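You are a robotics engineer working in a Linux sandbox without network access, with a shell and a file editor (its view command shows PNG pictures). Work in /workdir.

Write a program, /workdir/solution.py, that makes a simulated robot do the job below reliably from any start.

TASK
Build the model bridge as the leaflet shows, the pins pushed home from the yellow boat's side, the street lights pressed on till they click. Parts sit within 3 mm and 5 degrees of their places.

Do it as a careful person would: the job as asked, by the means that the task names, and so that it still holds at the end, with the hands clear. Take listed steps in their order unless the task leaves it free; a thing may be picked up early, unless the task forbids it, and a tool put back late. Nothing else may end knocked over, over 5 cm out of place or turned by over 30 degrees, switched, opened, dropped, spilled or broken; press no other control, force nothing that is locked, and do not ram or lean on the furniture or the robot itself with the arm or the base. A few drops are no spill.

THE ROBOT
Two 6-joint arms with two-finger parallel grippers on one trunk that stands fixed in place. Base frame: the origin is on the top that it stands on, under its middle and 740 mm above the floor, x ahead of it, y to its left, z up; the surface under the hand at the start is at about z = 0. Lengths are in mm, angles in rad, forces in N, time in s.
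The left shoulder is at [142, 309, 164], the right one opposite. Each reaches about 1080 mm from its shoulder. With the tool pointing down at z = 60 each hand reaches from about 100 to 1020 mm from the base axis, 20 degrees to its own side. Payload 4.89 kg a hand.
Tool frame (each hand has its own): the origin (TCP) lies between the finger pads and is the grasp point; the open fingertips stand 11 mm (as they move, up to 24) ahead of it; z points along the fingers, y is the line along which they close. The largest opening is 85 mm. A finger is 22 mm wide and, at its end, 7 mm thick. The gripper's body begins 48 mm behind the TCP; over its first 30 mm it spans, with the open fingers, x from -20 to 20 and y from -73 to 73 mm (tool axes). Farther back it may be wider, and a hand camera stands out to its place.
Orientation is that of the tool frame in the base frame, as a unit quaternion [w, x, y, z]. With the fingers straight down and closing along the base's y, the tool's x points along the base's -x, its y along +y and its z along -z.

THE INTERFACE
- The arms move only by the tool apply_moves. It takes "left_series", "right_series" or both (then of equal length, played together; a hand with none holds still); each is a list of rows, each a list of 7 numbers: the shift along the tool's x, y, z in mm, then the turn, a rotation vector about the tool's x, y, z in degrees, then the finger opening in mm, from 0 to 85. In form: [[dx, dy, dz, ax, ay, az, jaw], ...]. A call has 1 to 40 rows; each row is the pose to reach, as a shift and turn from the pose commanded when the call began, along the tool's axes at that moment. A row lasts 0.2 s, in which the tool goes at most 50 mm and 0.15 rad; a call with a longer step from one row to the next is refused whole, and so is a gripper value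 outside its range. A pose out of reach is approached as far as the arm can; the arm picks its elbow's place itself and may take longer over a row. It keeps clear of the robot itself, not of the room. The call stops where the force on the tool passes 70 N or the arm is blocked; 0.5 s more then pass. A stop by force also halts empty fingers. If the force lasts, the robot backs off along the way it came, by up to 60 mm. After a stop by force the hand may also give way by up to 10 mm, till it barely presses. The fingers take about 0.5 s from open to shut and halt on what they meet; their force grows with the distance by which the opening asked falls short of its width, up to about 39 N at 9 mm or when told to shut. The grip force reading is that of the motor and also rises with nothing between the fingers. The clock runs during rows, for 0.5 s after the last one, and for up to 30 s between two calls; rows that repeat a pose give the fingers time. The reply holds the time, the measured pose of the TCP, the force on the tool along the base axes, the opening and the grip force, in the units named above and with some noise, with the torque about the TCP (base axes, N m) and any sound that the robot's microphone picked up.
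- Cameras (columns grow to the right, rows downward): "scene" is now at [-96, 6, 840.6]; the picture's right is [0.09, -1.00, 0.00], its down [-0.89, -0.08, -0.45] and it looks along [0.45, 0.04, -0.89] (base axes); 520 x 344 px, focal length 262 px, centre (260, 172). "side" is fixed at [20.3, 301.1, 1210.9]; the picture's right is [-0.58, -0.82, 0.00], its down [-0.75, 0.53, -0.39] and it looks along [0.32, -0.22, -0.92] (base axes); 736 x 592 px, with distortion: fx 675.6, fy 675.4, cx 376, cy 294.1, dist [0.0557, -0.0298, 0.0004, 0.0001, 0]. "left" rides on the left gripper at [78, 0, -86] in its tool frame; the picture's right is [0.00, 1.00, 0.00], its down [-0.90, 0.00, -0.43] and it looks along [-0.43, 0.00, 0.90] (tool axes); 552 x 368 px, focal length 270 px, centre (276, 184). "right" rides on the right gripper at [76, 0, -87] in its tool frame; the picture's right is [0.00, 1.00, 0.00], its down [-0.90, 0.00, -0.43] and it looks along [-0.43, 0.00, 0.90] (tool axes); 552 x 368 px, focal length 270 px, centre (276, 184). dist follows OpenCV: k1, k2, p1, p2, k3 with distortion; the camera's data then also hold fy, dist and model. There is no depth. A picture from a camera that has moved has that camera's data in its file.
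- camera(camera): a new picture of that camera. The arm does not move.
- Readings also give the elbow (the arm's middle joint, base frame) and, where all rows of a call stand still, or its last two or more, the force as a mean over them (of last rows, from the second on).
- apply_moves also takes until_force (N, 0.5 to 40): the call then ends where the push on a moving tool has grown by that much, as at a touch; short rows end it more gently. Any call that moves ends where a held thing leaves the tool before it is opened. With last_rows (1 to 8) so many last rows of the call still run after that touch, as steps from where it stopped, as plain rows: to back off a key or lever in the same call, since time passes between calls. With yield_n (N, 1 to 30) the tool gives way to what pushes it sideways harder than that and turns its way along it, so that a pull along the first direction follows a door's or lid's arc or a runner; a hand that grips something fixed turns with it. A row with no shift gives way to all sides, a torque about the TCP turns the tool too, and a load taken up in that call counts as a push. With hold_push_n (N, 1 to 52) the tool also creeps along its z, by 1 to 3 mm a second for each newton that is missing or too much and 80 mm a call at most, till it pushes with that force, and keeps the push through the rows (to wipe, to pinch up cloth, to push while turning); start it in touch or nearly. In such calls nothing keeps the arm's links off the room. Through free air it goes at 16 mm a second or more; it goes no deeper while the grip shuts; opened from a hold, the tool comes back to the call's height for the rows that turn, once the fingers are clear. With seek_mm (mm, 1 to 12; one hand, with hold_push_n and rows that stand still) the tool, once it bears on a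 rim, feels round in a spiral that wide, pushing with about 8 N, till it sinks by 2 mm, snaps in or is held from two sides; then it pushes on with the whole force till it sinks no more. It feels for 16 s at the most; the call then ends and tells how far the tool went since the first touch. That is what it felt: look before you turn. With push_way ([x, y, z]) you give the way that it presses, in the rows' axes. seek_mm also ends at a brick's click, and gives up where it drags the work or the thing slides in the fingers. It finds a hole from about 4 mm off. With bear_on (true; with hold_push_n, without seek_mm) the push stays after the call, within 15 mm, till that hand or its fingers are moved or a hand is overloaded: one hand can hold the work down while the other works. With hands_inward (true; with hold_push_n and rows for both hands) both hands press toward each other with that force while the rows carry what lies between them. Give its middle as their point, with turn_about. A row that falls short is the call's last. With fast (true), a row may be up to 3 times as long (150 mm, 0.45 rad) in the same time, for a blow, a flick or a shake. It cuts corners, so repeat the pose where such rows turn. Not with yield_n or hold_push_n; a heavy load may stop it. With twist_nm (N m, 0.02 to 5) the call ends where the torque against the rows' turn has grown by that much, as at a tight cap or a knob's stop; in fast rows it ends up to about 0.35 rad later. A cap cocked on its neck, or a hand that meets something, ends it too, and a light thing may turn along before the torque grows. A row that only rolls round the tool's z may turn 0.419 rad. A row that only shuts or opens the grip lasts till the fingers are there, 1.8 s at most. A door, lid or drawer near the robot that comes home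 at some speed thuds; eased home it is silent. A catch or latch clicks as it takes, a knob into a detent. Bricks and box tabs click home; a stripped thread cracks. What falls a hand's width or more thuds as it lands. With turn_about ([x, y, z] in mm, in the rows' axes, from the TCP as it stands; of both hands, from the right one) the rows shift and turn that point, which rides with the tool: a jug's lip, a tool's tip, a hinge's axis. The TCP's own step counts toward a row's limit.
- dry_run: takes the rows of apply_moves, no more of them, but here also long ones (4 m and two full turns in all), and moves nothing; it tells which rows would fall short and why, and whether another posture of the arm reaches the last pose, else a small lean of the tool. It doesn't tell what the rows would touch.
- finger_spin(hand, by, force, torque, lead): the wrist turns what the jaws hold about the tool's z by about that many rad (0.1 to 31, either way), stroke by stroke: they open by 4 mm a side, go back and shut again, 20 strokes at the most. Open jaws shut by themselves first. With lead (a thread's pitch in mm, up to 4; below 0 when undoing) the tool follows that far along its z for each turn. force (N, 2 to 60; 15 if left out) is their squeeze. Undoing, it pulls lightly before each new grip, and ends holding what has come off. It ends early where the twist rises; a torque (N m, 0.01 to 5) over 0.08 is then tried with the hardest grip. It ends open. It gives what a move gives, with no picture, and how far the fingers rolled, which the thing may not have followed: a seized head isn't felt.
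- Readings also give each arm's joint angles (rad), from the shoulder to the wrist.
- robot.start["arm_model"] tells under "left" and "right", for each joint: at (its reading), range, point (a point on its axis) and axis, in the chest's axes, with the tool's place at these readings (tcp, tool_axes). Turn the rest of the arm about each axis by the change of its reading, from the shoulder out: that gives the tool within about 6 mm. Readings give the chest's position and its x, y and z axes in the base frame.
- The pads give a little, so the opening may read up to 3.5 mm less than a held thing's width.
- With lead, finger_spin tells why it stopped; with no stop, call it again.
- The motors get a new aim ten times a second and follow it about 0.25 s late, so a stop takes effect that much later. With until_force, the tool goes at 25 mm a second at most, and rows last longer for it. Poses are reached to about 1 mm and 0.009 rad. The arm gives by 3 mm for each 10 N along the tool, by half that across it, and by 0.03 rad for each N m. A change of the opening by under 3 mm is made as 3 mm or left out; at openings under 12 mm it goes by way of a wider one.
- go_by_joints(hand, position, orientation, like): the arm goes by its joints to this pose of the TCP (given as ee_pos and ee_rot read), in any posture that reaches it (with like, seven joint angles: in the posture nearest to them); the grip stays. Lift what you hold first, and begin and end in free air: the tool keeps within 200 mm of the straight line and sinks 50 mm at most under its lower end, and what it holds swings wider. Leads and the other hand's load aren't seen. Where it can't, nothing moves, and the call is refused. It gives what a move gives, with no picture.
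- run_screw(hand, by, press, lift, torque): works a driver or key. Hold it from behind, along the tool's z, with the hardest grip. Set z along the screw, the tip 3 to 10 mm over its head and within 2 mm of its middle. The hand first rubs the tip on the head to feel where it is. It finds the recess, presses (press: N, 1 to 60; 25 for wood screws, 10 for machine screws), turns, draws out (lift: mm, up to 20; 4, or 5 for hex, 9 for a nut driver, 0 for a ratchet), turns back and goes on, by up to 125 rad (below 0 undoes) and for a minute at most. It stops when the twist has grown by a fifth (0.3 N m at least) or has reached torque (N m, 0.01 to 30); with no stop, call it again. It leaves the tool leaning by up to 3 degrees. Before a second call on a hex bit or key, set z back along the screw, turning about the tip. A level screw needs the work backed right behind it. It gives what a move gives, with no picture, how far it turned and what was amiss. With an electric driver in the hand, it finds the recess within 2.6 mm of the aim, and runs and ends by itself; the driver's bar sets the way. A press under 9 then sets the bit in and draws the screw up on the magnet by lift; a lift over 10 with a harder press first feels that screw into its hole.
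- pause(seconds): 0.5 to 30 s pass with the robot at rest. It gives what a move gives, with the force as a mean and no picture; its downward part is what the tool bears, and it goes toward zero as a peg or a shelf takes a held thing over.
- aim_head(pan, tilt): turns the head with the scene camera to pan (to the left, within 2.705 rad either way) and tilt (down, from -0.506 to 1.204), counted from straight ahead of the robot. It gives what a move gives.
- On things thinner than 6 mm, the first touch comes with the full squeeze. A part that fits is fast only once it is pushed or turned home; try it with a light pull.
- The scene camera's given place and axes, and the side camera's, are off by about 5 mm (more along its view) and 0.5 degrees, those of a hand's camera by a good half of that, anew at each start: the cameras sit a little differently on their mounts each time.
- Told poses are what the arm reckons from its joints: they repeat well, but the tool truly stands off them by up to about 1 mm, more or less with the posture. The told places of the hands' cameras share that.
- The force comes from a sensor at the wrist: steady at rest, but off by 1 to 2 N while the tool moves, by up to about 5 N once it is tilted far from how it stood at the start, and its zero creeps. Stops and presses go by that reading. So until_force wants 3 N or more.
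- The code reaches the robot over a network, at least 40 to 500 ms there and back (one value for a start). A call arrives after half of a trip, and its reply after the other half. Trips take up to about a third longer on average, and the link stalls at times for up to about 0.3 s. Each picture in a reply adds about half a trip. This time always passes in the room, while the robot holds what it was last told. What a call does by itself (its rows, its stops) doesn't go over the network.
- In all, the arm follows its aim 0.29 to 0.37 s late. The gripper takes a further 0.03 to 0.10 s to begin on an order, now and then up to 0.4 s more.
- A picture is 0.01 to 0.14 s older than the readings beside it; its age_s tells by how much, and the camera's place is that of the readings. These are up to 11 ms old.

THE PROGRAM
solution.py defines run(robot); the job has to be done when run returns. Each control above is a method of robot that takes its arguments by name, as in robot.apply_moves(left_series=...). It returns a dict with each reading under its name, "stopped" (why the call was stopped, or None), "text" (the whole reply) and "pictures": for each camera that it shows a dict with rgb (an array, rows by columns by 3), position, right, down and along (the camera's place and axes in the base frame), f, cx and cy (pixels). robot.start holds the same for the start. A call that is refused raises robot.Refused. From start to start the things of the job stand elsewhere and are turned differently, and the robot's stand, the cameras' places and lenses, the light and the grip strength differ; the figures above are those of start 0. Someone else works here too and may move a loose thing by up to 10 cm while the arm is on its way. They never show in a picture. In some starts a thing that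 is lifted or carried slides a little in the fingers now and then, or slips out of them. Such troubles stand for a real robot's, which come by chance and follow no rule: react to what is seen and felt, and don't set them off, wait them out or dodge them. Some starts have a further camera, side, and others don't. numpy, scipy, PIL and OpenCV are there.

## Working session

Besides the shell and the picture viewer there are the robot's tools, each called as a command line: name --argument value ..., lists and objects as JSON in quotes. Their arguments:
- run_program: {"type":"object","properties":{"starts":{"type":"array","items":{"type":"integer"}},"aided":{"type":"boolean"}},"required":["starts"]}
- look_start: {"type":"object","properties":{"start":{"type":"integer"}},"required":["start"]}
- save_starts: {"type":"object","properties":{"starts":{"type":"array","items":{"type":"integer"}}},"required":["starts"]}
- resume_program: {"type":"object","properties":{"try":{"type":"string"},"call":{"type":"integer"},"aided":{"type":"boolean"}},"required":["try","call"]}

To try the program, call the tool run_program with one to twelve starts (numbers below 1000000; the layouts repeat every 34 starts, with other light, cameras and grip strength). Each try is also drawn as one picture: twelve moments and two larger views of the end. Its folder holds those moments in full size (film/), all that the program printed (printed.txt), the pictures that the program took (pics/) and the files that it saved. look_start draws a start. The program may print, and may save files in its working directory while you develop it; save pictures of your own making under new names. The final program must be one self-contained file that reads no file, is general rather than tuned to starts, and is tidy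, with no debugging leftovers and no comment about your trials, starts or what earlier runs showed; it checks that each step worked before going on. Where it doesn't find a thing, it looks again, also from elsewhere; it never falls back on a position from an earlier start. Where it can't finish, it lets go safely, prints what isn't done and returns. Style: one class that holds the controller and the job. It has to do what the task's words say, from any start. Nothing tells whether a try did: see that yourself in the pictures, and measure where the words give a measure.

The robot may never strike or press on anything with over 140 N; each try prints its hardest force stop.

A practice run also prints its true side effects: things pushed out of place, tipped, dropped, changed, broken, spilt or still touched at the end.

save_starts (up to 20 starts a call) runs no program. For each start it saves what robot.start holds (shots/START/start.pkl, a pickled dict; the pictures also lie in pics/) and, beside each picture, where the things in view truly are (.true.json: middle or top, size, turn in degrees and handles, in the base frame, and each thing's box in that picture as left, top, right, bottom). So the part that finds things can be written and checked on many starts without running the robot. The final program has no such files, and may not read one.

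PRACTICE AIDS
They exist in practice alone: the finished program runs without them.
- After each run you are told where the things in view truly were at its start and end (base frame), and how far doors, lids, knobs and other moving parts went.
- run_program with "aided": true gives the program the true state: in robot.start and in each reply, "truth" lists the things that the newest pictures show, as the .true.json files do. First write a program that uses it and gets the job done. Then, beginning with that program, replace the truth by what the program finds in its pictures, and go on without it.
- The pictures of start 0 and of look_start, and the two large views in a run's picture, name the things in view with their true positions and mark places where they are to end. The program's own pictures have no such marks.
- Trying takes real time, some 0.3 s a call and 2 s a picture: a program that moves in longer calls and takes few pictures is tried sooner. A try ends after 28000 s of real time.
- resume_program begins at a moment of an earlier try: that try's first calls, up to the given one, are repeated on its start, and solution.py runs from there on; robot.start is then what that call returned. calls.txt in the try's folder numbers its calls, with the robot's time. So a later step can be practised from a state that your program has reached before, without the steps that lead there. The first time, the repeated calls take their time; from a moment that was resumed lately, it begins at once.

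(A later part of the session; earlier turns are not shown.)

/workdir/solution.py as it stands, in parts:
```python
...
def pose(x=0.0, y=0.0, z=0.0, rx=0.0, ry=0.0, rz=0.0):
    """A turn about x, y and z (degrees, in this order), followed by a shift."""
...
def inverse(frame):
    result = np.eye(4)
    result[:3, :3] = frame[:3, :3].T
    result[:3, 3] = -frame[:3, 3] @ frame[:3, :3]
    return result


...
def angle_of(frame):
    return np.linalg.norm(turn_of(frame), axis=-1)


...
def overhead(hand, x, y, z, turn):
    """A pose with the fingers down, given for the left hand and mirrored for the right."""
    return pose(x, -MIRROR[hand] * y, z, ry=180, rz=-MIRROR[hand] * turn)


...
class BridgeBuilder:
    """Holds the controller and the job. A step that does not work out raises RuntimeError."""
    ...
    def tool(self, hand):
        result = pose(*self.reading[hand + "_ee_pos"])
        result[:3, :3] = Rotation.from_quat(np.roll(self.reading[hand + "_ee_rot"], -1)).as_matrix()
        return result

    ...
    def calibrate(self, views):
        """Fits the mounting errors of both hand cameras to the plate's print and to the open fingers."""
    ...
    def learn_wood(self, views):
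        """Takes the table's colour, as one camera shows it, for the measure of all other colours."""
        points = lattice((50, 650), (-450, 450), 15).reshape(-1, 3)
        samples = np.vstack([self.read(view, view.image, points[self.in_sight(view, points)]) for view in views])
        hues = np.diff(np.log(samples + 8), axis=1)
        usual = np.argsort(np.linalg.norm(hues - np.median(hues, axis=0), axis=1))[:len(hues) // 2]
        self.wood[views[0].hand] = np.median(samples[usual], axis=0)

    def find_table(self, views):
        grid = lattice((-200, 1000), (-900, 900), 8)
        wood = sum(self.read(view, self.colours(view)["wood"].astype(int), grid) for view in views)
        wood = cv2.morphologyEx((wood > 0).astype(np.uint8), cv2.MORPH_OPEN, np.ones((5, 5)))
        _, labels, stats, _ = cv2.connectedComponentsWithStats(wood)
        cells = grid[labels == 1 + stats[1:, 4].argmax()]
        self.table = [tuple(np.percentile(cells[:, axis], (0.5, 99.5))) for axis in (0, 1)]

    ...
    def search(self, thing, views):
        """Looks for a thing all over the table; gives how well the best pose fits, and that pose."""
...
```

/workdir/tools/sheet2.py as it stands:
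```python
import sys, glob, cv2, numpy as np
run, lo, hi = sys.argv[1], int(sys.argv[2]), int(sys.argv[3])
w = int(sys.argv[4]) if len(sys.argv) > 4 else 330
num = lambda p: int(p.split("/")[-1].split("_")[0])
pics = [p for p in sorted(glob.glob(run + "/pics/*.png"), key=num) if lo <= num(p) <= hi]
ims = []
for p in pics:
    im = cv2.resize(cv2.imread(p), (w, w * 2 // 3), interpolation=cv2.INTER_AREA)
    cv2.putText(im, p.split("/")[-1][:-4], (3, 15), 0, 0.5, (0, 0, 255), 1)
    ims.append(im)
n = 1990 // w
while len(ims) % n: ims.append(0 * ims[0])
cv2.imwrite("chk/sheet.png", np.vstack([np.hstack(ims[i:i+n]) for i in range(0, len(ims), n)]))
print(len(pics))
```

View /workdir/chk/z.png

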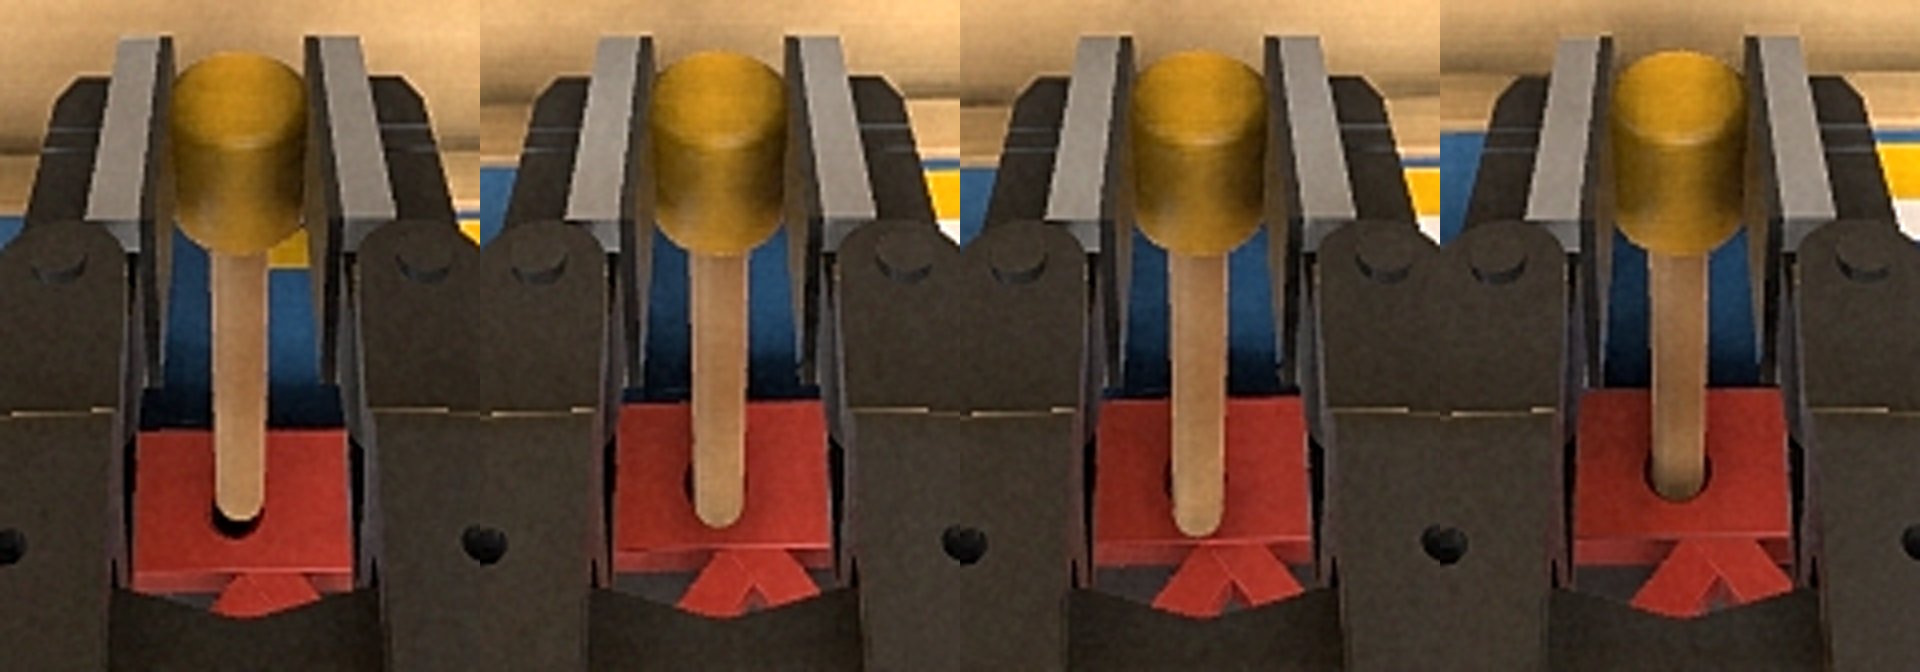

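run_program --starts '[1040,1041,1042,1043,1044,1045,1046,1047,1048,1049,1050,1051]'

```text
start 1040: the program ran to its end; ended at 1254 s after 652 calls; force stops 0; side effects: none; picture: runs/038_start1040/film.png
truly, at the start (base frame, mm): grey pier middle [320.0, 416.0, 24.0], turned -105.0 degrees; grey pier middle [178.0, 267.0, 24.0], turned -110.0 degrees; black road deck middle [484.0, -19.0, 9.0], turned -86.0 degrees; red truss middle [524.0, 260.0, 52.0], turned -77.0 degrees; red truss middle [477.0, 249.0, 52.0], turned -77.0 degrees; yellow-headed pin middle [249.0, -395.0, 7.0], turned 12.0 degrees; yellow-headed pin middle [465.0, -612.0, 7.0], turned 137.0 degrees; yellow-headed pin middle [538.0, -501.0, 7.0], turned -116.0 degrees; white cross brace middle [418.0, -404.0, 9.0], turned -105.0 degrees; white cross brace middle [360.0, -588.0, 9.0], turned -124.0 degrees; white cross brace middle [645.0, -513.0, 9.0], turned -28.0 degrees; black ramp middle [441.0, -236.0, 22.0], turned -96.0 degrees; black ramp middle [523.0, -241.0, 22.0], turned -86.0 degrees; green street light middle [304.0, 232.0, 44.0], turned 73.0 degrees; green street light middle [403.0, 269.0, 44.0], turned 112.0 degrees; green street light middle [290.0, -576.0, 44.0], turned 109.0 degrees
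truly, at the end (base frame, mm): grey pier middle [316.0, 11.0, 40.0], turned -90.0 degrees; grey pier middle [316.0, -179.0, 40.0], turned -90.0 degrees; black road deck middle [316.0, -84.0, 51.0], turned -90.0 degrees; red truss middle [345.0, -84.0, 80.0], turned -90.0 degrees; red truss middle [286.0, -84.0, 80.0], turned -90.0 degrees; yellow-headed pin middle [308.0, -38.0, 51.0], turned -90.0 degrees; yellow-headed pin middle [308.0, -84.0, 51.0], turned -90.0 degrees; yellow-headed pin middle [308.0, -130.0, 51.0], turned -90.0 degrees; white cross brace middle [316.0, -152.0, 123.0], turned -90.0 degrees; white cross brace middle [316.0, -85.0, 123.0], turned -90.0 degrees; white cross brace middle [316.0, -17.0, 123.0], turned -90.0 degrees; black ramp middle [316.0, 77.0, 38.0], turned 90.0 degrees; black ramp middle [315.0, -245.0, 38.0], turned -90.0 degrees; green street light middle [258.0, 87.0, 60.0], turned -178.0 degrees; green street light middle [372.0, 87.0, 60.0], turned -160.0 degrees; green street light middle [258.0, -257.0, 60.0], turned 79.0 degrees
Setback: the deck slipped out of the fingers.
The bridge is built.

start 1041: the program ran to its end; ended at 1082 s after 574 calls; force stops 0; side effects: none; picture: runs/038_start1041/film.png
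truly, at the start (base frame, mm): grey pier middle [164.0, 327.0, 24.0], turned 9.0 degrees; grey pier middle [270.0, 429.0, 24.0], turned 2.0 degrees; black road deck middle [479.0, 132.0, 9.0], turned -95.0 degrees; red truss middle [512.0, 461.0, 52.0], turned -85.0 degrees; red truss middle [464.0, 457.0, 52.0], turned -85.0 degrees; yellow-headed pin middle [427.0, -233.0, 7.0], turned 71.0 degrees; yellow-headed pin middle [127.0, -186.0, 7.0], turned 16.0 degrees; yellow-headed pin middle [146.0, 108.0, 7.0], turned 52.0 degrees; white cross brace middle [522.0, -236.0, 9.0], turned 169.0 degrees; white cross brace middle [629.0, -213.0, 9.0], turned 31.0 degrees; white cross brace middle [643.0, -336.0, 9.0], turned -173.0 degrees; black ramp middle [455.0, -60.0, 22.0], turned -86.0 degrees; black ramp middle [538.0, -75.0, 22.0], turned -84.0 degrees; green street light middle [384.0, 490.0, 44.0], turned 51.0 degrees; green street light middle [326.0, 501.0, 44.0], turned 113.0 degrees; green street light middle [392.0, -323.0, 44.0], turned 117.0 degrees
truly, at the end (base frame, mm): grey pier middle [316.0, 20.0, 40.0], turned -90.0 degrees; grey pier middle [316.0, 210.0, 40.0], turned -90.0 degrees; black road deck middle [317.0, 115.0, 51.0], turned -90.0 degrees; red truss middle [287.0, 115.0, 80.0], turned 90.0 degrees; red truss middle [346.0, 115.0, 80.0], turned 90.0 degrees; yellow-headed pin middle [309.0, 69.0, 51.0], turned -90.0 degrees; yellow-headed pin middle [309.0, 161.0, 51.0], turned -90.0 degrees; yellow-headed pin middle [309.0, 115.0, 51.0], turned -90.0 degrees; white cross brace middle [317.0, 47.0, 123.0], turned 90.0 degrees; white cross brace middle [316.0, 114.0, 123.0], turned 90.0 degrees; white cross brace middle [316.0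, 182.0, 123.0], turned -90.0 degrees; black ramp middle [316.0, -46.0, 38.0], turned -90.0 degrees; black ramp middle [316.0, 276.0, 38.0], turned 90.0 degrees; green street light middle [372.0, 287.0, 60.0], turned 141.0 degrees; green street light middle [258.0, 287.0, 60.0], turned 174.0 degrees; green street light middle [373.0, -57.0, 60.0], turned 41.0 degrees
The bridge is built.

start 1042: the program ran to its end; ended at 1241 s after 628 calls; force stops 0; side effects: none; picture: runs/038_start1042/film.png
truly, at the start (base frame, mm): grey pier middle [86.0, 278.0, 24.0], turned 169.0 degrees; grey pier middle [199.0, 222.0, 24.0], turned 39.0 degrees; black road deck middle [548.0, 13.0, 9.0], turned -89.0 degrees; red truss middle [481.0, 190.0, 52.0], turned -88.0 degrees; red truss middle [433.0, 188.0, 52.0], turned -88.0 degrees; yellow-headed pin middle [141.0, -179.0, 7.0], turned 42.0 degrees; yellow-headed pin middle [80.0, -288.0, 7.0], turned 46.0 degrees; yellow-headed pin middle [527.0, -280.0, 7.0], turned 36.0 degrees; white cross brace middle [410.0, -589.0, 9.0], turned 68.0 degrees; white cross brace middle [417.0, -442.0, 9.0], turned 168.0 degrees; white cross brace middle [568.0, -566.0, 9.0], turned 10.0 degrees; black ramp middle [629.0, -403.0, 22.0], turned 14.0 degrees; black ramp middle [467.0, -107.0, 22.0], turned 88.0 degrees; green street light middle [258.0, 363.0, 44.0], turned 110.0 degrees; green street light middle [286.0, 305.0, 44.0], turned 122.0 degrees; green street light middle [466.0, -469.0, 44.0], turned 90.0 degrees
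truly, at the end (base frame, mm): grey pier middle [315.0, -180.0, 40.0], turned 90.0 degrees; grey pier middle [315.0, 10.0, 40.0], turned -90.0 degrees; black road deck middle [315.0, -85.0, 51.0], turned -90.0 degrees; red truss middle [345.0, -85.0, 80.0], turned -90.0 degrees; red truss middle [285.0, -85.0, 80.0], turned -90.0 degrees; yellow-headed pin middle [307.0, -85.0, 51.0], turned -90.0 degrees; yellow-headed pin middle [307.0, -39.0, 51.0], turned -90.0 degrees; yellow-headed pin middle [307.0, -131.0, 51.0], turned -90.0 degrees; white cross brace middle [315.0, -153.0, 123.0], turned 90.0 degrees; white cross brace middle [315.0, -17.0, 123.0], turned -90.0 degrees; white cross brace middle [315.0, -85.0, 123.0], turned 90.0 degrees; black ramp middle [315.0, 76.0, 38.0], turned 90.0 degrees; black ramp middle [315.0, -246.0, 38.0], turned -90.0 degrees; green street light middle [372.0, 87.0, 60.0], turned -137.0 degrees; green street light middle [258.0, 87.0, 60.0], turned -133.0 degrees; green street light middle [372.0, -257.0, 60.0], turned -67.0 degrees
Setback: the pin slipped out of the fingers.
The bridge is built.

start 1043: the program ran to its end; ended at 1117 s after 587 calls; force stops 0; side effects: none; picture: runs/038_start1043/film.png
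truly, at the start (base frame, mm): grey pier middle [267.0, 432.0, 24.0], turned 158.0 degrees; grey pier middle [145.0, 606.0, 24.0], turned 132.0 degrees; black road deck middle [439.0, 175.0, 9.0], turned -92.0 degrees; red truss middle [502.0, 446.0, 52.0], turned -73.0 degrees; red truss middle [456.0, 432.0, 52.0], turned -73.0 degrees; yellow-headed pin middle [465.0, -345.0, 7.0], turned -62.0 degrees; yellow-headed pin middle [345.0, -374.0, 7.0], turned -10.0 degrees; yellow-headed pin middle [177.0, -262.0, 7.0], turned 162.0 degrees; white cross brace middle [539.0, -182.0, 9.0], turned -132.0 degrees; white cross brace middle [647.0, -238.0, 9.0], turned -119.0 degrees; white cross brace middle [114.0, -98.0, 9.0], turned 64.0 degrees; black ramp middle [485.0, -27.0, 22.0], turned -47.0 degrees; black ramp middle [535.0, 130.0, 22.0], turned -81.0 degrees; green street light middle [356.0, 500.0, 44.0], turned 122.0 degrees; green street light middle [464.0, -207.0, 44.0], turned 105.0 degrees; green street light middle [405.0, -278.0, 44.0], turned 63.0 degrees
truly, at the end (base frame, mm): grey pier middle [316.0, 210.0, 40.0], turned -90.0 degrees; grey pier middle [316.0, 20.0, 40.0], turned 90.0 degrees; black road deck middle [316.0, 115.0, 51.0], turned -90.0 degrees; red truss middle [286.0, 115.0, 80.0], turned 90.0 degrees; red truss middle [346.0, 115.0, 80.0], turned 90.0 degrees; yellow-headed pin middle [309.0, 114.0, 51.0], turned -90.0 degrees; yellow-headed pin middle [309.0, 161.0, 51.0], turned -90.0 degrees; yellow-headed pin middle [309.0, 68.0, 51.0], turned -90.0 degrees; white cross brace middle [316.0, 115.0, 123.0], turned -90.0 degrees; white cross brace middle [316.0, 182.0, 123.0], turned -90.0 degrees; white cross brace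 middle [317.0, 47.0, 123.0], turned -90.0 degrees; black ramp middle [316.0, -46.0, 38.0], turned -90.0 degrees; black ramp middle [315.0, 276.0, 38.0], turned 90.0 degrees; green street light middle [258.0, 287.0, 60.0], turned 171.0 degrees; green street light middle [372.0, 287.0, 60.0], turned -161.0 degrees; green street light middle [373.0, -57.0, 60.0], turned -7.0 degrees
The bridge is built.

start 1044: the program ran to its end; ended at 1771 s after 834 calls; force stops 0; side effects: none; picture: runs/038_start1044/film.png
truly, at the start (base frame, mm): grey pier middle [566.0, 442.0, 24.0], turned -30.0 degrees; grey pier middle [212.0, 449.0, 24.0], turned -63.0 degrees; black road deck middle [484.0, 135.0, 9.0], turned -111.0 degrees; red truss middle [459.0, 504.0, 52.0], turned -93.0 degrees; red truss middle [411.0, 506.0, 52.0], turned -93.0 degrees; yellow-headed pin middle [354.0, -154.0, 13.0], turned -98.0 degrees; yellow-headed pin middle [101.0, -249.0, 7.0], turned 124.0 degrees; yellow-headed pin middle [289.0, -364.0, 7.0], turned -44.0 degrees; white cross brace middle [571.0, -345.0, 9.0], turned 174.0 degrees; white cross brace middle [669.0, -181.0, 9.0], turned 80.0 degrees; white cross brace middle [180.0, -153.0, 9.0], turned -132.0 degrees; black ramp middle [497.0, -61.0, 22.0], turned 70.0 degrees; black ramp middle [476.0, -190.0, 22.0], turned -166.0 degrees; green street light middle [308.0, 512.0, 44.0], turned 90.0 degrees; green street light middle [330.0, 561.0, 44.0], turned 94.0 degrees; green street light middle [407.0, -353.0, 44.0], turned 51.0 degrees
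truly, at the end (base frame, mm): grey pier middle [316.0, 209.0, 40.0], turned -90.0 degrees; grey pier middle [316.0, 20.0, 40.0], turned -90.0 degrees; black road deck middle [317.0, 114.0, 51.0], turned 90.0 degrees; red truss middle [287.0, 115.0, 80.0], turned 90.0 degrees; red truss middle [346.0, 115.0, 80.0], turned 90.0 degrees; yellow-headed pin middle [309.0, 115.0, 51.0], turned -90.0 degrees; yellow-headed pin middle [309.0, 69.0, 51.0], turned -90.0 degrees; yellow-headed pin middle [309.0, 161.0, 51.0], turned -90.0 degrees; white cross brace middle [316.0, 114.0, 123.0], turned -90.0 degrees; white cross brace middle [316.0, 182.0, 123.0], turned 90.0 degrees; white cross brace middle [317.0, 47.0, 123.0], turned -90.0 degrees; black ramp middle [316.0, 275.0, 38.0], turned 90.0 degrees; black ramp middle [316.0, -47.0, 38.0], turned -90.0 degrees; green street light middle [259.0, 287.0, 60.0], turned 143.0 degrees; green street light middle [373.0, 287.0, 60.0], turned 148.0 degrees; green street light middle [259.0, -57.0, 60.0], turned -33.0 degrees
Setback: the pin slipped out of the fingers.
Setback: the ramp slipped out of the fingers.
Setback: the street light did not click.
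Setback: the street light slipped out of the fingers.
The bridge is built.

start 1045: the program ran to its end; ended at 1191 s after 580 calls; force stops 0; side effects: none; picture: runs/038_start1045/film.png
truly, at the start (base frame, mm): grey pier middle [79.0, 233.0, 24.0], turned 149.0 degrees; grey pier middle [268.0, 626.0, 24.0], turned 99.0 degrees; black road deck middle [489.0, 165.0, 9.0], turned -97.0 degrees; red truss middle [501.0, 435.0, 52.0], turned -90.0 degrees; red truss middle [453.0, 435.0, 52.0], turned -90.0 degrees; yellow-headed pin middle [321.0, -178.0, 13.0], turned -98.0 degrees; yellow-headed pin middle [268.0, -381.0, 7.0], turned -95.0 degrees; yellow-headed pin middle [413.0, -170.0, 7.0], turned -5.0 degrees; white cross brace middle [148.0, -238.0, 9.0], turned -20.0 degrees; white cross brace middle [612.0, -287.0, 9.0], turned -76.0 degrees; white cross brace middle [125.0, -39.0, 9.0], turned 167.0 degrees; black ramp middle [601.0, -198.0, 22.0], turned -39.0 degrees; black ramp middle [476.0, -42.0, 22.0], turned -53.0 degrees; green street light middle [325.0, 483.0, 44.0], turned 70.0 degrees; green street light middle [446.0, -253.0, 44.0], turned 58.0 degrees; green street light middle [375.0, -321.0, 44.0], turned 94.0 degrees
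truly, at the end (base frame, mm): grey pier middle [316.0, 210.0, 40.0], turned -90.0 degrees; grey pier middle [316.0, 20.0, 40.0], turned 90.0 degrees; black road deck middle [316.0, 115.0, 51.0], turned -90.0 degrees; red truss middle [286.0, 115.0, 80.0], turned 90.0 degrees; red truss middle [346.0, 115.0, 80.0], turned 90.0 degrees; yellow-headed pin middle [309.0, 68.0, 51.0], turned -90.0 degrees; yellow-headed pin middle [309.0, 161.0, 51.0], turned -90.0 degrees; yellow-headed pin middle [309.0, 114.0, 51.0], turned -90.0 degrees; white cross brace middle [316.0, 115.0, 123.0], turned 90.0 degrees; white cross brace middle [316.0, 47.0, 123.0], turned -90.0 degrees; white cross brace middle [316.0, 183.0, 123.0], turned -90.0 degrees; black ramp middle [316.0, 277.0, 38.0], turned 90.0 degrees; black ramp middle [316.0, -47.0, 38.0], turned -90.0 degrees; green street light middle [258.0, 287.0, 60.0], turned 90.0 degrees; green street light middle [372.0, 287.0, 60.0], turned -177.0 degrees; green street light middle [372.0, -57.0, 60.0], turned -31.0 degrees
The bridge is built.

start 1046: the program ran to its end; ended at 1217 s after 623 calls; force stops 0; side effects: none; picture: runs/038_start1046/film.png
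truly, at the start (base frame, mm): grey pier middle [349.0, 420.0, 24.0], turned -65.0 degrees; grey pier middle [200.0, 425.0, 24.0], turned -169.0 degrees; black road deck middle [477.0, 143.0, 9.0], turned -108.0 degrees; red truss middle [503.0, 492.0, 52.0], turned -74.0 degrees; red truss middle [457.0, 479.0, 52.0], turned -74.0 degrees; yellow-headed pin middle [134.0, -211.0, 7.0], turned 164.0 degrees; yellow-headed pin middle [208.0, -385.0, 7.0], turned 150.0 degrees; yellow-headed pin middle [372.0, -405.0, 7.0], turned 169.0 degrees; white cross brace middle [305.0, -389.0, 9.0], turned -1.0 degrees; white cross brace middle [588.0, -343.0, 9.0], turned -174.0 degrees; white cross brace middle [462.0, -226.0, 9.0], turned -23.0 degrees; black ramp middle [464.0, -112.0, 22.0], turned 179.0 degrees; black ramp middle [607.0, -161.0, 22.0], turned 51.0 degrees; green street light middle [234.0, 513.0, 44.0], turned 122.0 degrees; green street light middle [318.0, 518.0, 44.0], turned 80.0 degrees; green street light middle [429.0, -337.0, 44.0], turned 95.0 degrees
truly, at the end (base frame, mm): grey pier middle [316.0, 210.0, 40.0], turned -90.0 degrees; grey pier middle [315.0, 20.0, 40.0], turned 90.0 degrees; black road deck middle [316.0, 115.0, 51.0], turned -90.0 degrees; red truss middle [286.0, 115.0, 80.0], turned 90.0 degrees; red truss middle [346.0, 115.0, 80.0], turned 90.0 degrees; yellow-headed pin middle [308.0, 69.0, 51.0], turned -90.0 degrees; yellow-headed pin middle [308.0, 115.0, 51.0], turned -90.0 degrees; yellow-headed pin middle [308.0, 161.0, 51.0], turned -90.0 degrees; white cross brace middle [316.0, 182.0, 123.0], turned 90.0 degrees; white cross brace middle [316.0, 115.0, 123.0], turned -90.0 degrees; white cross brace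 middle [316.0, 47.0, 123.0], turned -90.0 degrees; black ramp middle [315.0, -46.0, 38.0], turned -90.0 degrees; black ramp middle [315.0, 276.0, 38.0], turned 90.0 degrees; green street light middle [259.0, 287.0, 60.0], turned 160.0 degrees; green street light middle [373.0, 287.0, 60.0], turned -171.0 degrees; green street light middle [372.0, -57.0, 60.0], turned -176.0 degrees
Setback: the truss slipped out of the fingers.
The bridge is built.

start 1047: the program ran to its end; ended at 1532 s after 608 calls; force stops 0; side effects: none; picture: runs/038_start1047/film.png
truly, at the start (base frame, mm): grey pier middle [314.0, 320.0, 24.0], turned -69.0 degrees; grey pier middle [272.0, 518.0, 24.0], turned 161.0 degrees; black road deck middle [406.0, 72.0, 9.0], turned -88.0 degrees; red truss middle [487.0, 347.0, 52.0], turned -98.0 degrees; red truss middle [440.0, 354.0, 52.0], turned -98.0 degrees; yellow-headed pin middle [389.0, -226.0, 7.0], turned 160.0 degrees; yellow-headed pin middle [180.0, -316.0, 7.0], turned 169.0 degrees; yellow-headed pin middle [504.0, -504.0, 7.0], turned -80.0 degrees; white cross brace middle [267.0, -500.0, 9.0], turned -128.0 degrees; white cross brace middle [355.0, -350.0, 9.0], turned -29.0 degrees; white cross brace middle [494.0, -349.0, 9.0], turned 149.0 degrees; black ramp middle [479.0, -99.0, 22.0], turned -90.0 degrees; black ramp middle [487.0, -237.0, 22.0], turned 180.0 degrees; green street light middle [360.0, 442.0, 44.0], turned 84.0 degrees; green street light middle [196.0, 392.0, 44.0], turned 116.0 degrees; green street light middle [346.0, -449.0, 44.0], turned 80.0 degrees
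truly, at the end (base frame, mm): grey pier middle [266.0, 110.0, 40.0], turned -90.0 degrees; grey pier middle [266.0, -80.0, 40.0], turned 90.0 degrees; black road deck middle [266.0, 15.0, 51.0], turned -90.0 degrees; red truss middle [236.0, 15.0, 80.0], turned 90.0 degrees; red truss middle [295.0, 15.0, 80.0], turned 90.0 degrees; yellow-headed pin middle [258.0, 61.0, 51.0], turned -90.0 degrees; yellow-headed pin middle [258.0, -31.0, 51.0], turned -90.0 degrees; yellow-headed pin middle [258.0, 15.0, 51.0], turned -90.0 degrees; white cross brace middle [266.0, 83.0, 123.0], turned -90.0 degrees; white cross brace middle [266.0, -53.0, 123.0], turned 90.0 degrees; white cross brace middle [265.0, 15.0, 123.0], turned 90.0 degrees; black ramp middle [265.0, -147.0, 38.0], turned -90.0 degrees; black ramp middle [265.0, 177.0, 38.0], turned 90.0 degrees; green street light middle [322.0, 187.0, 60.0], turned 172.0 degrees; green street light middle [208.0, 187.0, 60.0], turned -172.0 degrees; green street light middle [322.0, -157.0, 60.0], turned -3.0 degrees
Setback: the fingers did not get hold of the brace.
The bridge is built.

start 1048: the program ran to its end; ended at 1604 s after 671 calls; force stops 0; side effects: none; picture: runs/038_start1048/film.png
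truly, at the start (base frame, mm): grey pier middle [159.0, 305.0, 24.0], turned -98.0 degrees; grey pier middle [198.0, 528.0, 24.0], turned 36.0 degrees; black road deck middle [464.0, 194.0, 9.0], turned 89.0 degrees; red truss middle [533.0, 448.0, 52.0], turned -85.0 degrees; red truss middle [485.0, 445.0, 52.0], turned -85.0 degrees; yellow-headed pin middle [187.0, -141.0, 7.0], turned -81.0 degrees; yellow-headed pin middle [177.0, -267.0, 7.0], turned -12.0 degrees; yellow-headed pin middle [479.0, -370.0, 7.0], turned 139.0 degrees; white cross brace middle [407.0, -213.0, 9.0], turned -155.0 degrees; white cross brace middle [434.0, -15.0, 9.0], turned 4.0 degrees; white cross brace middle [658.0, -264.0, 9.0], turned 106.0 degrees; black ramp middle [545.0, -195.0, 22.0], turned -70.0 degrees; black ramp middle [514.0, -28.0, 22.0], turned 131.0 degrees; green street light middle [226.0, 449.0, 44.0], turned 77.0 degrees; green street light middle [359.0, 517.0, 44.0], turned 95.0 degrees; green street light middle [413.0, -318.0, 44.0], turned 99.0 degrees
truly, at the end (base frame, mm): grey pier middle [315.0, 20.0, 40.0], turned 90.0 degrees; grey pier middle [315.0, 210.0, 40.0], turned -90.0 degrees; black road deck middle [315.0, 115.0, 51.0], turned 90.0 degrees; red truss middle [285.0, 115.0, 80.0], turned 90.0 degrees; red truss middle [344.0, 115.0, 80.0], turned 90.0 degrees; yellow-headed pin middle [307.0, 69.0, 51.0], turned -90.0 degrees; yellow-headed pin middle [307.0, 161.0, 51.0], turned -90.0 degrees; yellow-headed pin middle [307.0, 115.0, 51.0], turned -90.0 degrees; white cross brace middle [315.0, 47.0, 123.0], turned -90.0 degrees; white cross brace middle [315.0, 115.0, 123.0], turned 90.0 degrees; white cross brace middle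 [314.0, 182.0, 123.0], turned 90.0 degrees; black ramp middle [315.0, -46.0, 38.0], turned -90.0 degrees; black ramp middle [315.0, 276.0, 38.0], turned 90.0 degrees; green street light middle [258.0, 287.0, 60.0], turned 139.0 degrees; green street light middle [372.0, 287.0, 60.0], turned 170.0 degrees; green street light middle [258.0, -57.0, 60.0], turned -6.0 degrees
Setback: the pin slipped out of the fingers.
The bridge is built.

start 1049: the program ran to its end; ended at 1148 s after 586 calls; force stops 0; side effects: none; picture: runs/038_start1049/film.png
truly, at the start (base frame, mm): grey pier middle [227.0, 300.0, 24.0], turned 144.0 degrees; grey pier middle [586.0, 350.0, 24.0], turned -28.0 degrees; black road deck middle [494.0, 68.0, 9.0], turned -113.0 degrees; red truss middle [483.0, 369.0, 52.0], turned -86.0 degrees; red truss middle [436.0, 366.0, 52.0], turned -86.0 degrees; yellow-headed pin middle [326.0, -301.0, 13.0], turned -80.0 degrees; yellow-headed pin middle [505.0, -270.0, 7.0], turned -116.0 degrees; yellow-headed pin middle [155.0, -236.0, 7.0], turned 67.0 degrees; white cross brace middle [263.0, -438.0, 9.0], turned 4.0 degrees; white cross brace middle [625.0, -304.0, 9.0], turned -132.0 degrees; white cross brace middle [416.0, -502.0, 9.0], turned 151.0 degrees; black ramp middle [452.0, -140.0, 22.0], turned 84.0 degrees; black ramp middle [541.0, -173.0, 22.0], turned -83.0 degrees; green street light middle [301.0, 423.0, 44.0], turned 78.0 degrees; green street light middle [245.0, 437.0, 44.0], turned 108.0 degrees; green street light middle [438.0, -342.0, 44.0], turned 70.0 degrees
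truly, at the end (base frame, mm): grey pier middle [317.0, -80.0, 40.0], turned 90.0 degrees; grey pier middle [317.0, 110.0, 40.0], turned -90.0 degrees; black road deck middle [317.0, 14.0, 51.0], turned -90.0 degrees; red truss middle [287.0, 15.0, 80.0], turned 90.0 degrees; red truss middle [347.0, 15.0, 80.0], turned 90.0 degrees; yellow-headed pin middle [309.0, 61.0, 51.0], turned -90.0 degrees; yellow-headed pin middle [309.0, -31.0, 51.0], turned -90.0 degrees; yellow-headed pin middle [309.0, 15.0, 51.0], turned -90.0 degrees; white cross brace middle [317.0, 82.0, 123.0], turned 90.0 degrees; white cross brace middle [317.0, -53.0, 123.0], turned -90.0 degrees; white cross brace middle [317.0, 15.0, 123.0], turned -90.0 degrees; black ramp middle [316.0, -147.0, 38.0], turned -90.0 degrees; black ramp middle [317.0, 176.0, 38.0], turned 90.0 degrees; green street light middle [261.0, 187.0, 60.0], turned 154.0 degrees; green street light middle [375.0, 187.0, 60.0], turned -162.0 degrees; green street light middle [373.0, -157.0, 60.0], turned -20.0 degrees
The bridge is built.

start 1050: the program ran to its end; ended at 1252 s after 585 calls; force stops 0; side effects: none; picture: runs/038_start1050/film.png
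truly, at the start (base frame, mm): grey pier middle [204.0, 401.0, 24.0], turned -157.0 degrees; grey pier middle [60.0, 162.0, 24.0], turned 52.0 degrees; black road deck middle [485.0, 79.0, 9.0], turned -111.0 degrees; red truss middle [462.0, 421.0, 52.0], turned -96.0 degrees; red truss middle [415.0, 427.0, 52.0], turned -96.0 degrees; yellow-headed pin middle [151.0, -61.0, 7.0], turned 43.0 degrees; yellow-headed pin middle [132.0, -303.0, 7.0], turned -167.0 degrees; yellow-headed pin middle [478.0, -291.0, 7.0], turned 4.0 degrees; white cross brace middle [312.0, -419.0, 9.0], turned -60.0 degrees; white cross brace middle [640.0, -337.0, 9.0], turned 137.0 degrees; white cross brace middle [557.0, -219.0, 9.0], turned -123.0 degrees; black ramp middle [444.0, -121.0, 22.0], turned -97.0 degrees; black ramp middle [526.0, -118.0, 22.0], turned -89.0 degrees; green street light middle [268.0, 394.0, 44.0], turned 72.0 degrees; green street light middle [247.0, 493.0, 44.0], turned 69.0 degrees; green street light middle [390.0, -276.0, 44.0], turned 118.0 degrees
truly, at the end (base frame, mm): grey pier middle [315.0, -30.0, 40.0], turned -90.0 degrees; grey pier middle [315.0, 160.0, 40.0], turned 90.0 degrees; black road deck middle [315.0, 65.0, 51.0], turned -90.0 degrees; red truss middle [285.0, 65.0, 80.0], turned 90.0 degrees; red truss middle [345.0, 65.0, 80.0], turned 90.0 degrees; yellow-headed pin middle [308.0, 111.0, 51.0], turned -90.0 degrees; yellow-headed pin middle [308.0, 65.0, 51.0], turned -90.0 degrees; yellow-headed pin middle [308.0, 19.0, 51.0], turned -90.0 degrees; white cross brace middle [315.0, 133.0, 123.0], turned -90.0 degrees; white cross brace middle [315.0, 65.0, 123.0], turned 90.0 degrees; white cross brace middle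 [315.0, -3.0, 123.0], turned -90.0 degrees; black ramp middle [315.0, -96.0, 38.0], turned -90.0 degrees; black ramp middle [315.0, 226.0, 38.0], turned 90.0 degrees; green street light middle [258.0, 237.0, 60.0], turned 157.0 degrees; green street light middle [372.0, 237.0, 60.0], turned 145.0 degrees; green street light middle [372.0, -107.0, 60.0], turned 8.0 degrees
The bridge is built.

start 1051: the program ran to its end; ended at 1055 s after 572 calls; force stops 0; side effects: none; picture: runs/038_start1051/film.png
truly, at the start (base frame, mm): grey pier middle [235.0, 310.0, 24.0], turned -4.0 degrees; grey pier middle [677.0, 205.0, 24.0], turned -66.0 degrees; black road deck middle [529.0, -16.0, 9.0], turned 86.0 degrees; red truss middle [477.0, 243.0, 52.0], turned -93.0 degrees; red truss middle [429.0, 246.0, 52.0], turned -93.0 degrees; yellow-headed pin middle [180.0, -175.0, 7.0], turned -157.0 degrees; yellow-headed pin middle [500.0, -488.0, 7.0], turned -102.0 degrees; white cross brace middle [633.0, -354.0, 9.0], turned -93.0 degrees; white cross brace middle [425.0, -401.0, 9.0], turned -125.0 degrees; white cross brace middle [440.0, -614.0, 9.0], turned -163.0 degrees; black ramp middle [458.0, -214.0, 22.0], turned -82.0 degrees; black ramp middle [537.0, -240.0, 22.0], turned -92.0 degrees; green street light middle [287.0, 363.0, 44.0], turned 78.0 degrees; green street light middle [301.0, 267.0, 44.0], turned 122.0 degrees; green street light middle [346.0, -555.0, 44.0], turned 109.0 degrees; green street light middle [596.0, -479.0, 44.0], turned 82.0 degrees
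truly, at the end (base frame, mm): grey pier middle [315.0, -180.0, 40.0], turned -90.0 degrees; grey pier middle [315.0, 10.0, 40.0], turned -90.0 degrees; black road deck middle [315.0, -85.0, 51.0], turned 90.0 degrees; red truss middle [345.0, -85.0, 80.0], turned -90.0 degrees; red truss middle [285.0, -85.0, 80.0], turned -90.0 degrees; yellow-headed pin middle [307.0, -86.0, 51.0], turned -90.0 degrees; yellow-headed pin middle [307.0, -132.0, 51.0], turned -90.0 degrees; yellow-headed pin middle [307.0, -40.0, 51.0], turned -90.0 degrees; white cross brace middle [315.0, -18.0, 123.0], turned -90.0 degrees; white cross brace middle [315.0, -153.0, 123.0], turned -90.0 degrees; white cross brace middle [315.0, -86.0, 123.0], turned -90.0 degrees; black ramp middle [315.0, -246.0, 38.0], turned -90.0 degrees; black ramp middle [315.0, 76.0, 38.0], turned 90.0 degrees; green street light middle [372.0, 87.0, 60.0], turned -167.0 degrees; green street light middle [258.0, 87.0, 60.0], turned -128.0 degrees; green street light middle [372.0, -257.0, 60.0], turned 11.0 degrees
The bridge is built.
```

```bash
cd /workdir && python tools/sheet2.py runs/038_start1044 620 1000 245
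```

```text
42
```

View /workdir/chk/sheet.png

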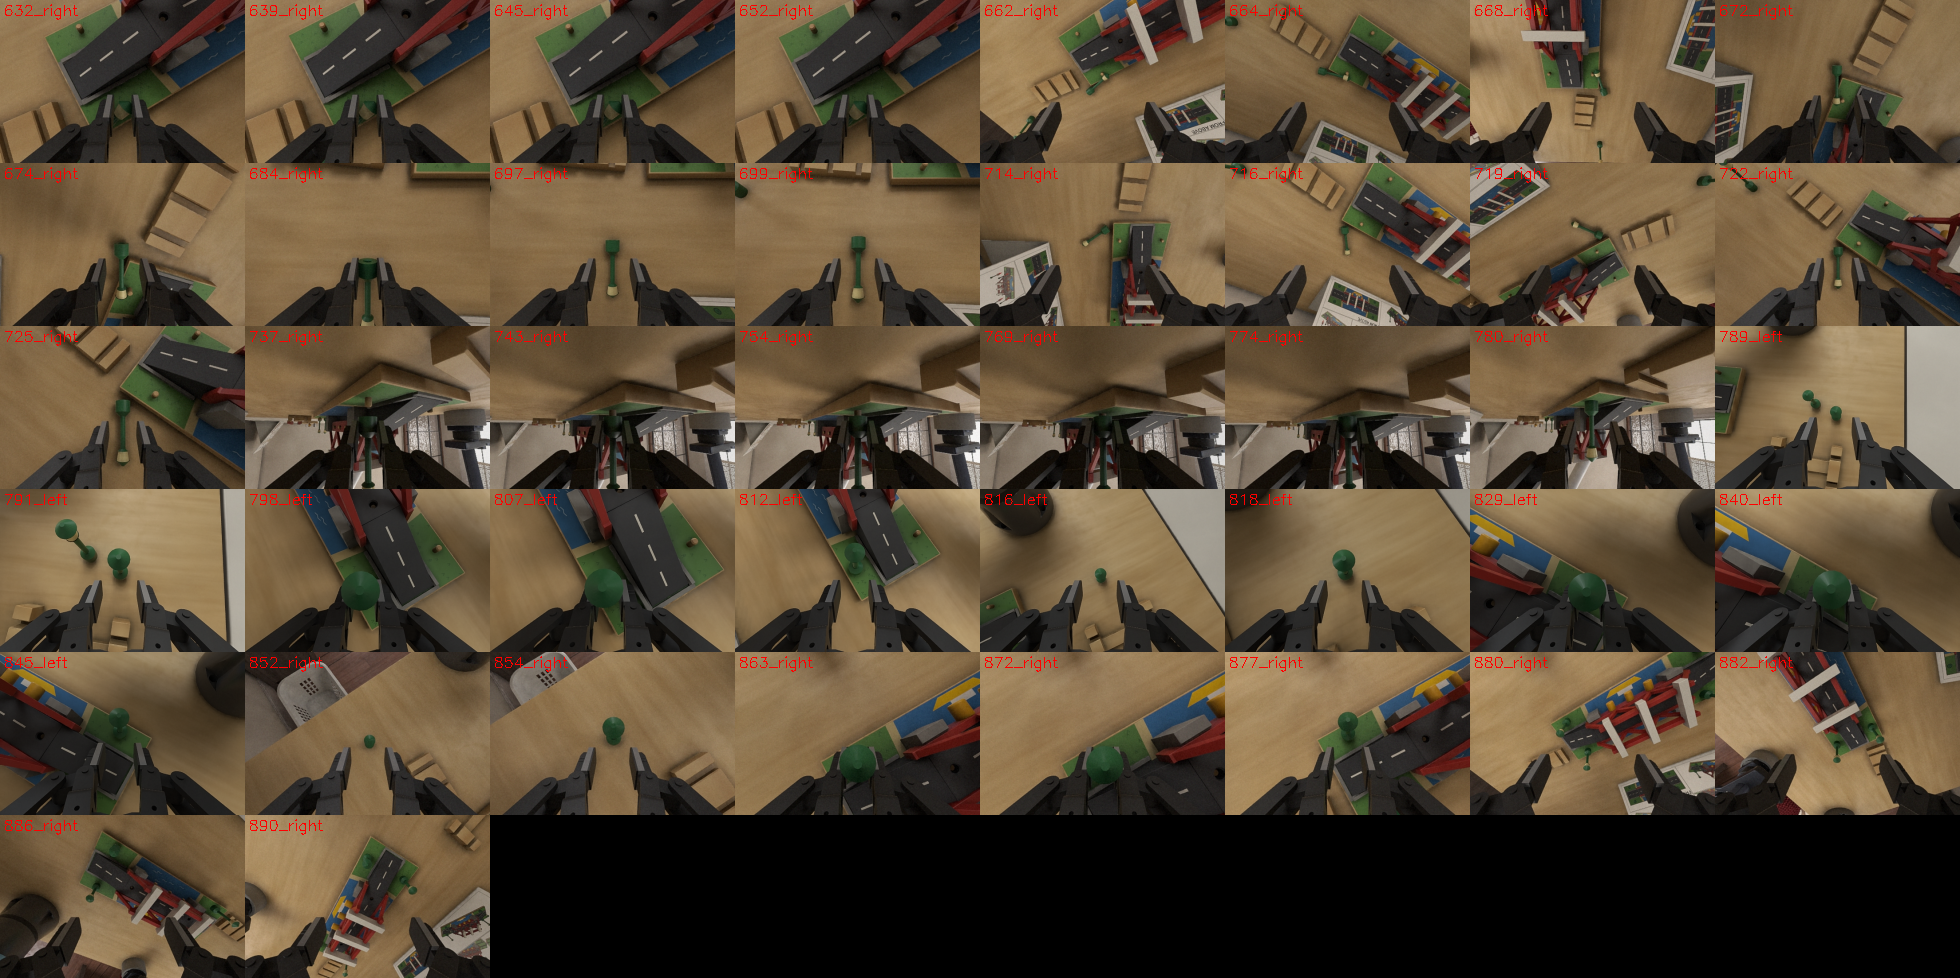

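```bash
cd /workdir && python tools/sheet2.py runs/038_start1044 575 655 490
```

```text
11
```

View /workdir/chk/sheet.png

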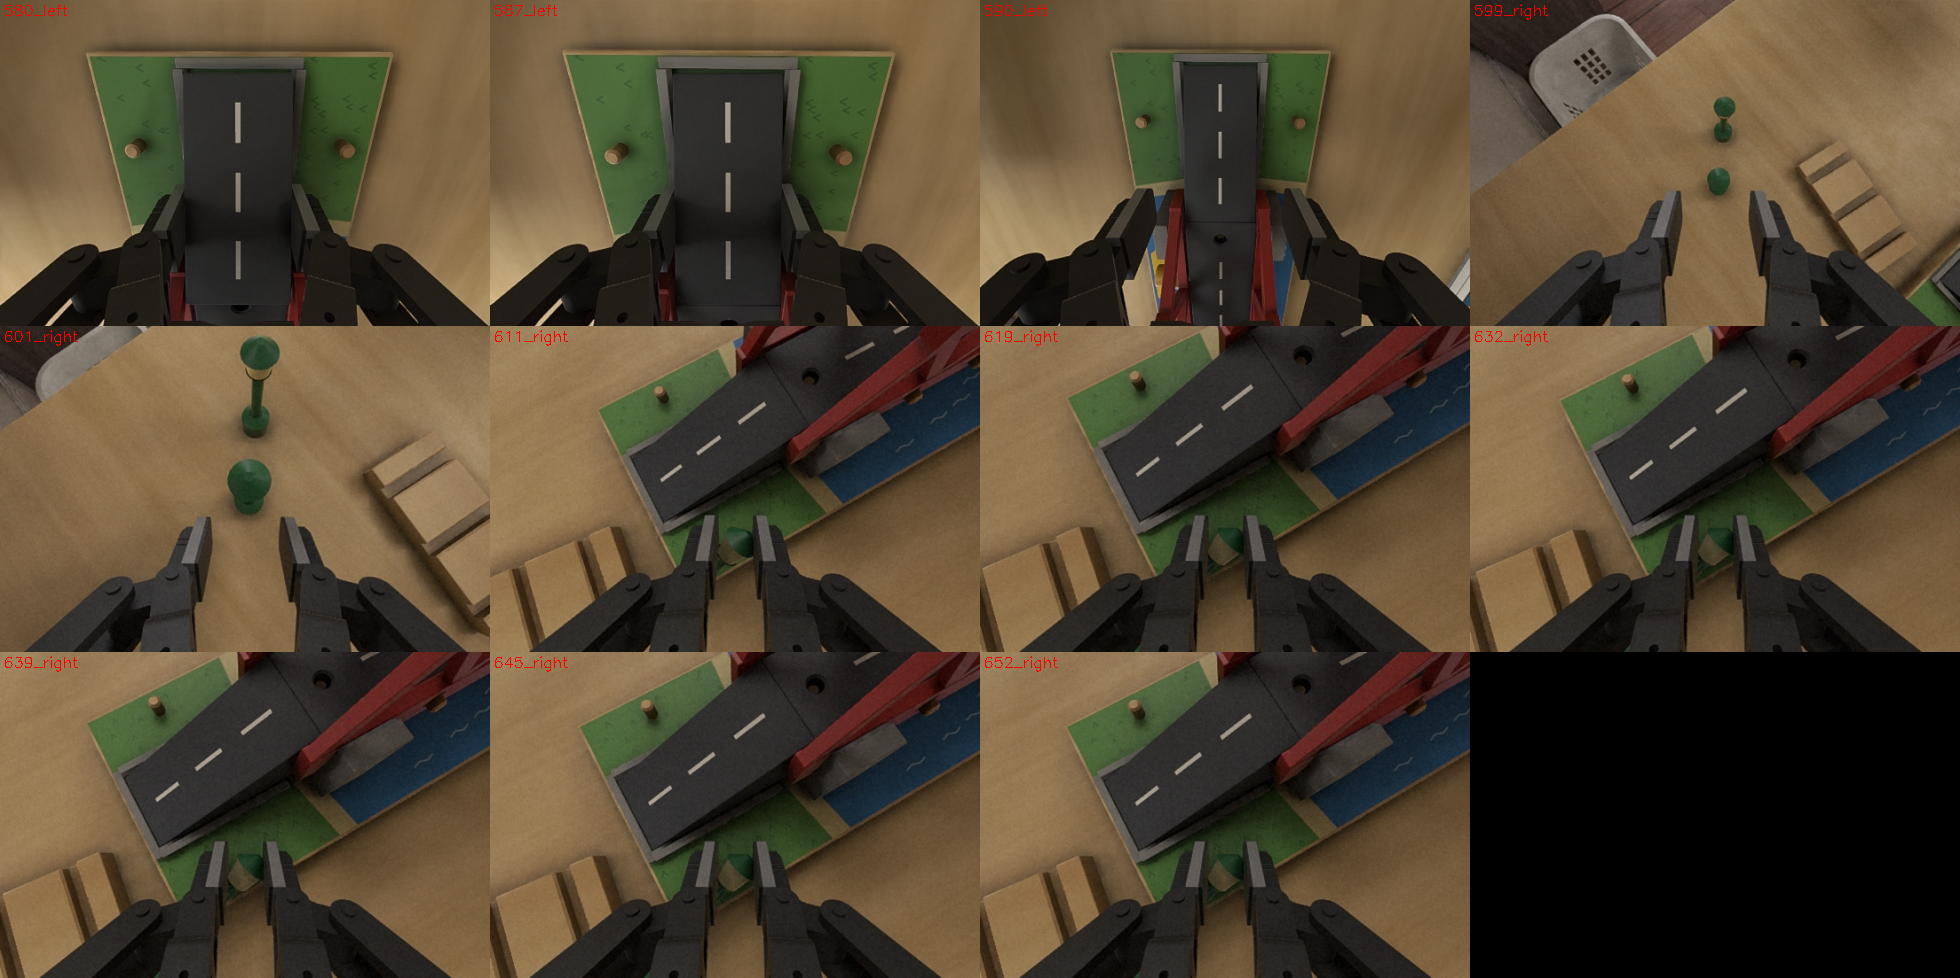

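```bash
cd /workdir && export OMP_NUM_THREADS=1 && cat > tools/replay.py <<'EOF'
import sys, glob, json, pickle, cv2, numpy as np
sys.path.insert(0, "/workdir")
import solution as S
from types import SimpleNamespace as R
from scipy.spatial.transform import Rotation
np.set_printoptions(precision=2, suppress=True, linewidth=160)
num = lambda p: int(p.split("/")[-1].split("_")[0])
start = pickle.load(open("shots/0/start.pkl", "rb"))
def told_of(j):
    T = S.pose(*j["position"]); T[:3,:3] = Rotation.from_matrix(np.transpose([j["right"], j["down"], j["along"]])).as_matrix(); return T
def load(run):
    b = S.BridgeBuilder(R(start=start))
    pics = {num(p): p for p in sorted(glob.glob(run + "/pics/*.png"), key=num) if num(p) > 0}
    M = {h: S.inverse(b.tool(h)) @ told_of(start["pictures"][h]) for h in S.HANDS}
    first = list(pics)[:15]
    def view(n, gap=85):
        p = pics[n]
        j = json.load(open(p[:-4] + ".json")); hand = p.split("_")[-1][:-4]; told = told_of(j)
        return R(hand=hand, image=cv2.imread(p)[..., ::-1].astype(np.float32), colours=None, f=j["f"], centre=np.array([j["cx"], j["cy"]]) - 0.5,
                 told=told, tool=told @ S.inverse(M[hand]), gap=gap, balls=S.HEAD_POST, n=n)
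    # mounts from the commanded survey poses
    for h in S.HANDS:
        ms = []
        for v in map(view, first):
            if v.hand == h:
                t = min((S.overhead(h, *s) for s in S.SURVEY), key=lambda t: np.linalg.norm((t - v.tool)[:3, 3]) + 100 * S.angle_of(S.inverse(t) @ v.tool))
                ms.append(S.inverse(t) @ v.told)
        m = np.median(ms, axis=0); m[:3, :3] = Rotation.from_matrix(m[:3, :3]).as_matrix(); M[h] = m
    views = [view(n) for n in first]
    for h in S.HANDS: b.learn_wood([v for v in views if v.hand == h])
    b.find_table(views)
    b.plate.pose = b.search(b.plate, views)[1]
    b.calibrate(views)
    return b, view, pics
EOF
python - <<'EOF'
import sys; sys.path.insert(0, "tools")
from replay import *
b, view, pics = load("runs/037_start1035")
for n in (247, 273, 286, 294, 308, 316, 330, 343):
    v = view(n); print(n, v.tool[:3, 3], np.degrees(np.arccos(-v.tool[2, 2])))
EOF
```

```text
247 [ 584.03 -410.43   76.11] 11.196749257520308
273 [ 593.54 -394.9    74.11] 7.131451434028722
286 [177.48 -28.39  70.89] 10.80943508111577
294 [195.67 -29.81  70.71] 10.312696627311311
308 [203.05 -31.2   70.96] 10.215789312982231
316 [218.6  -33.55  69.45] 6.356949451369182
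330 [ 587.42 -369.76   72.93] 15.58045533098247
343 [185.43  11.3   68.84] 19.769169991360283
```

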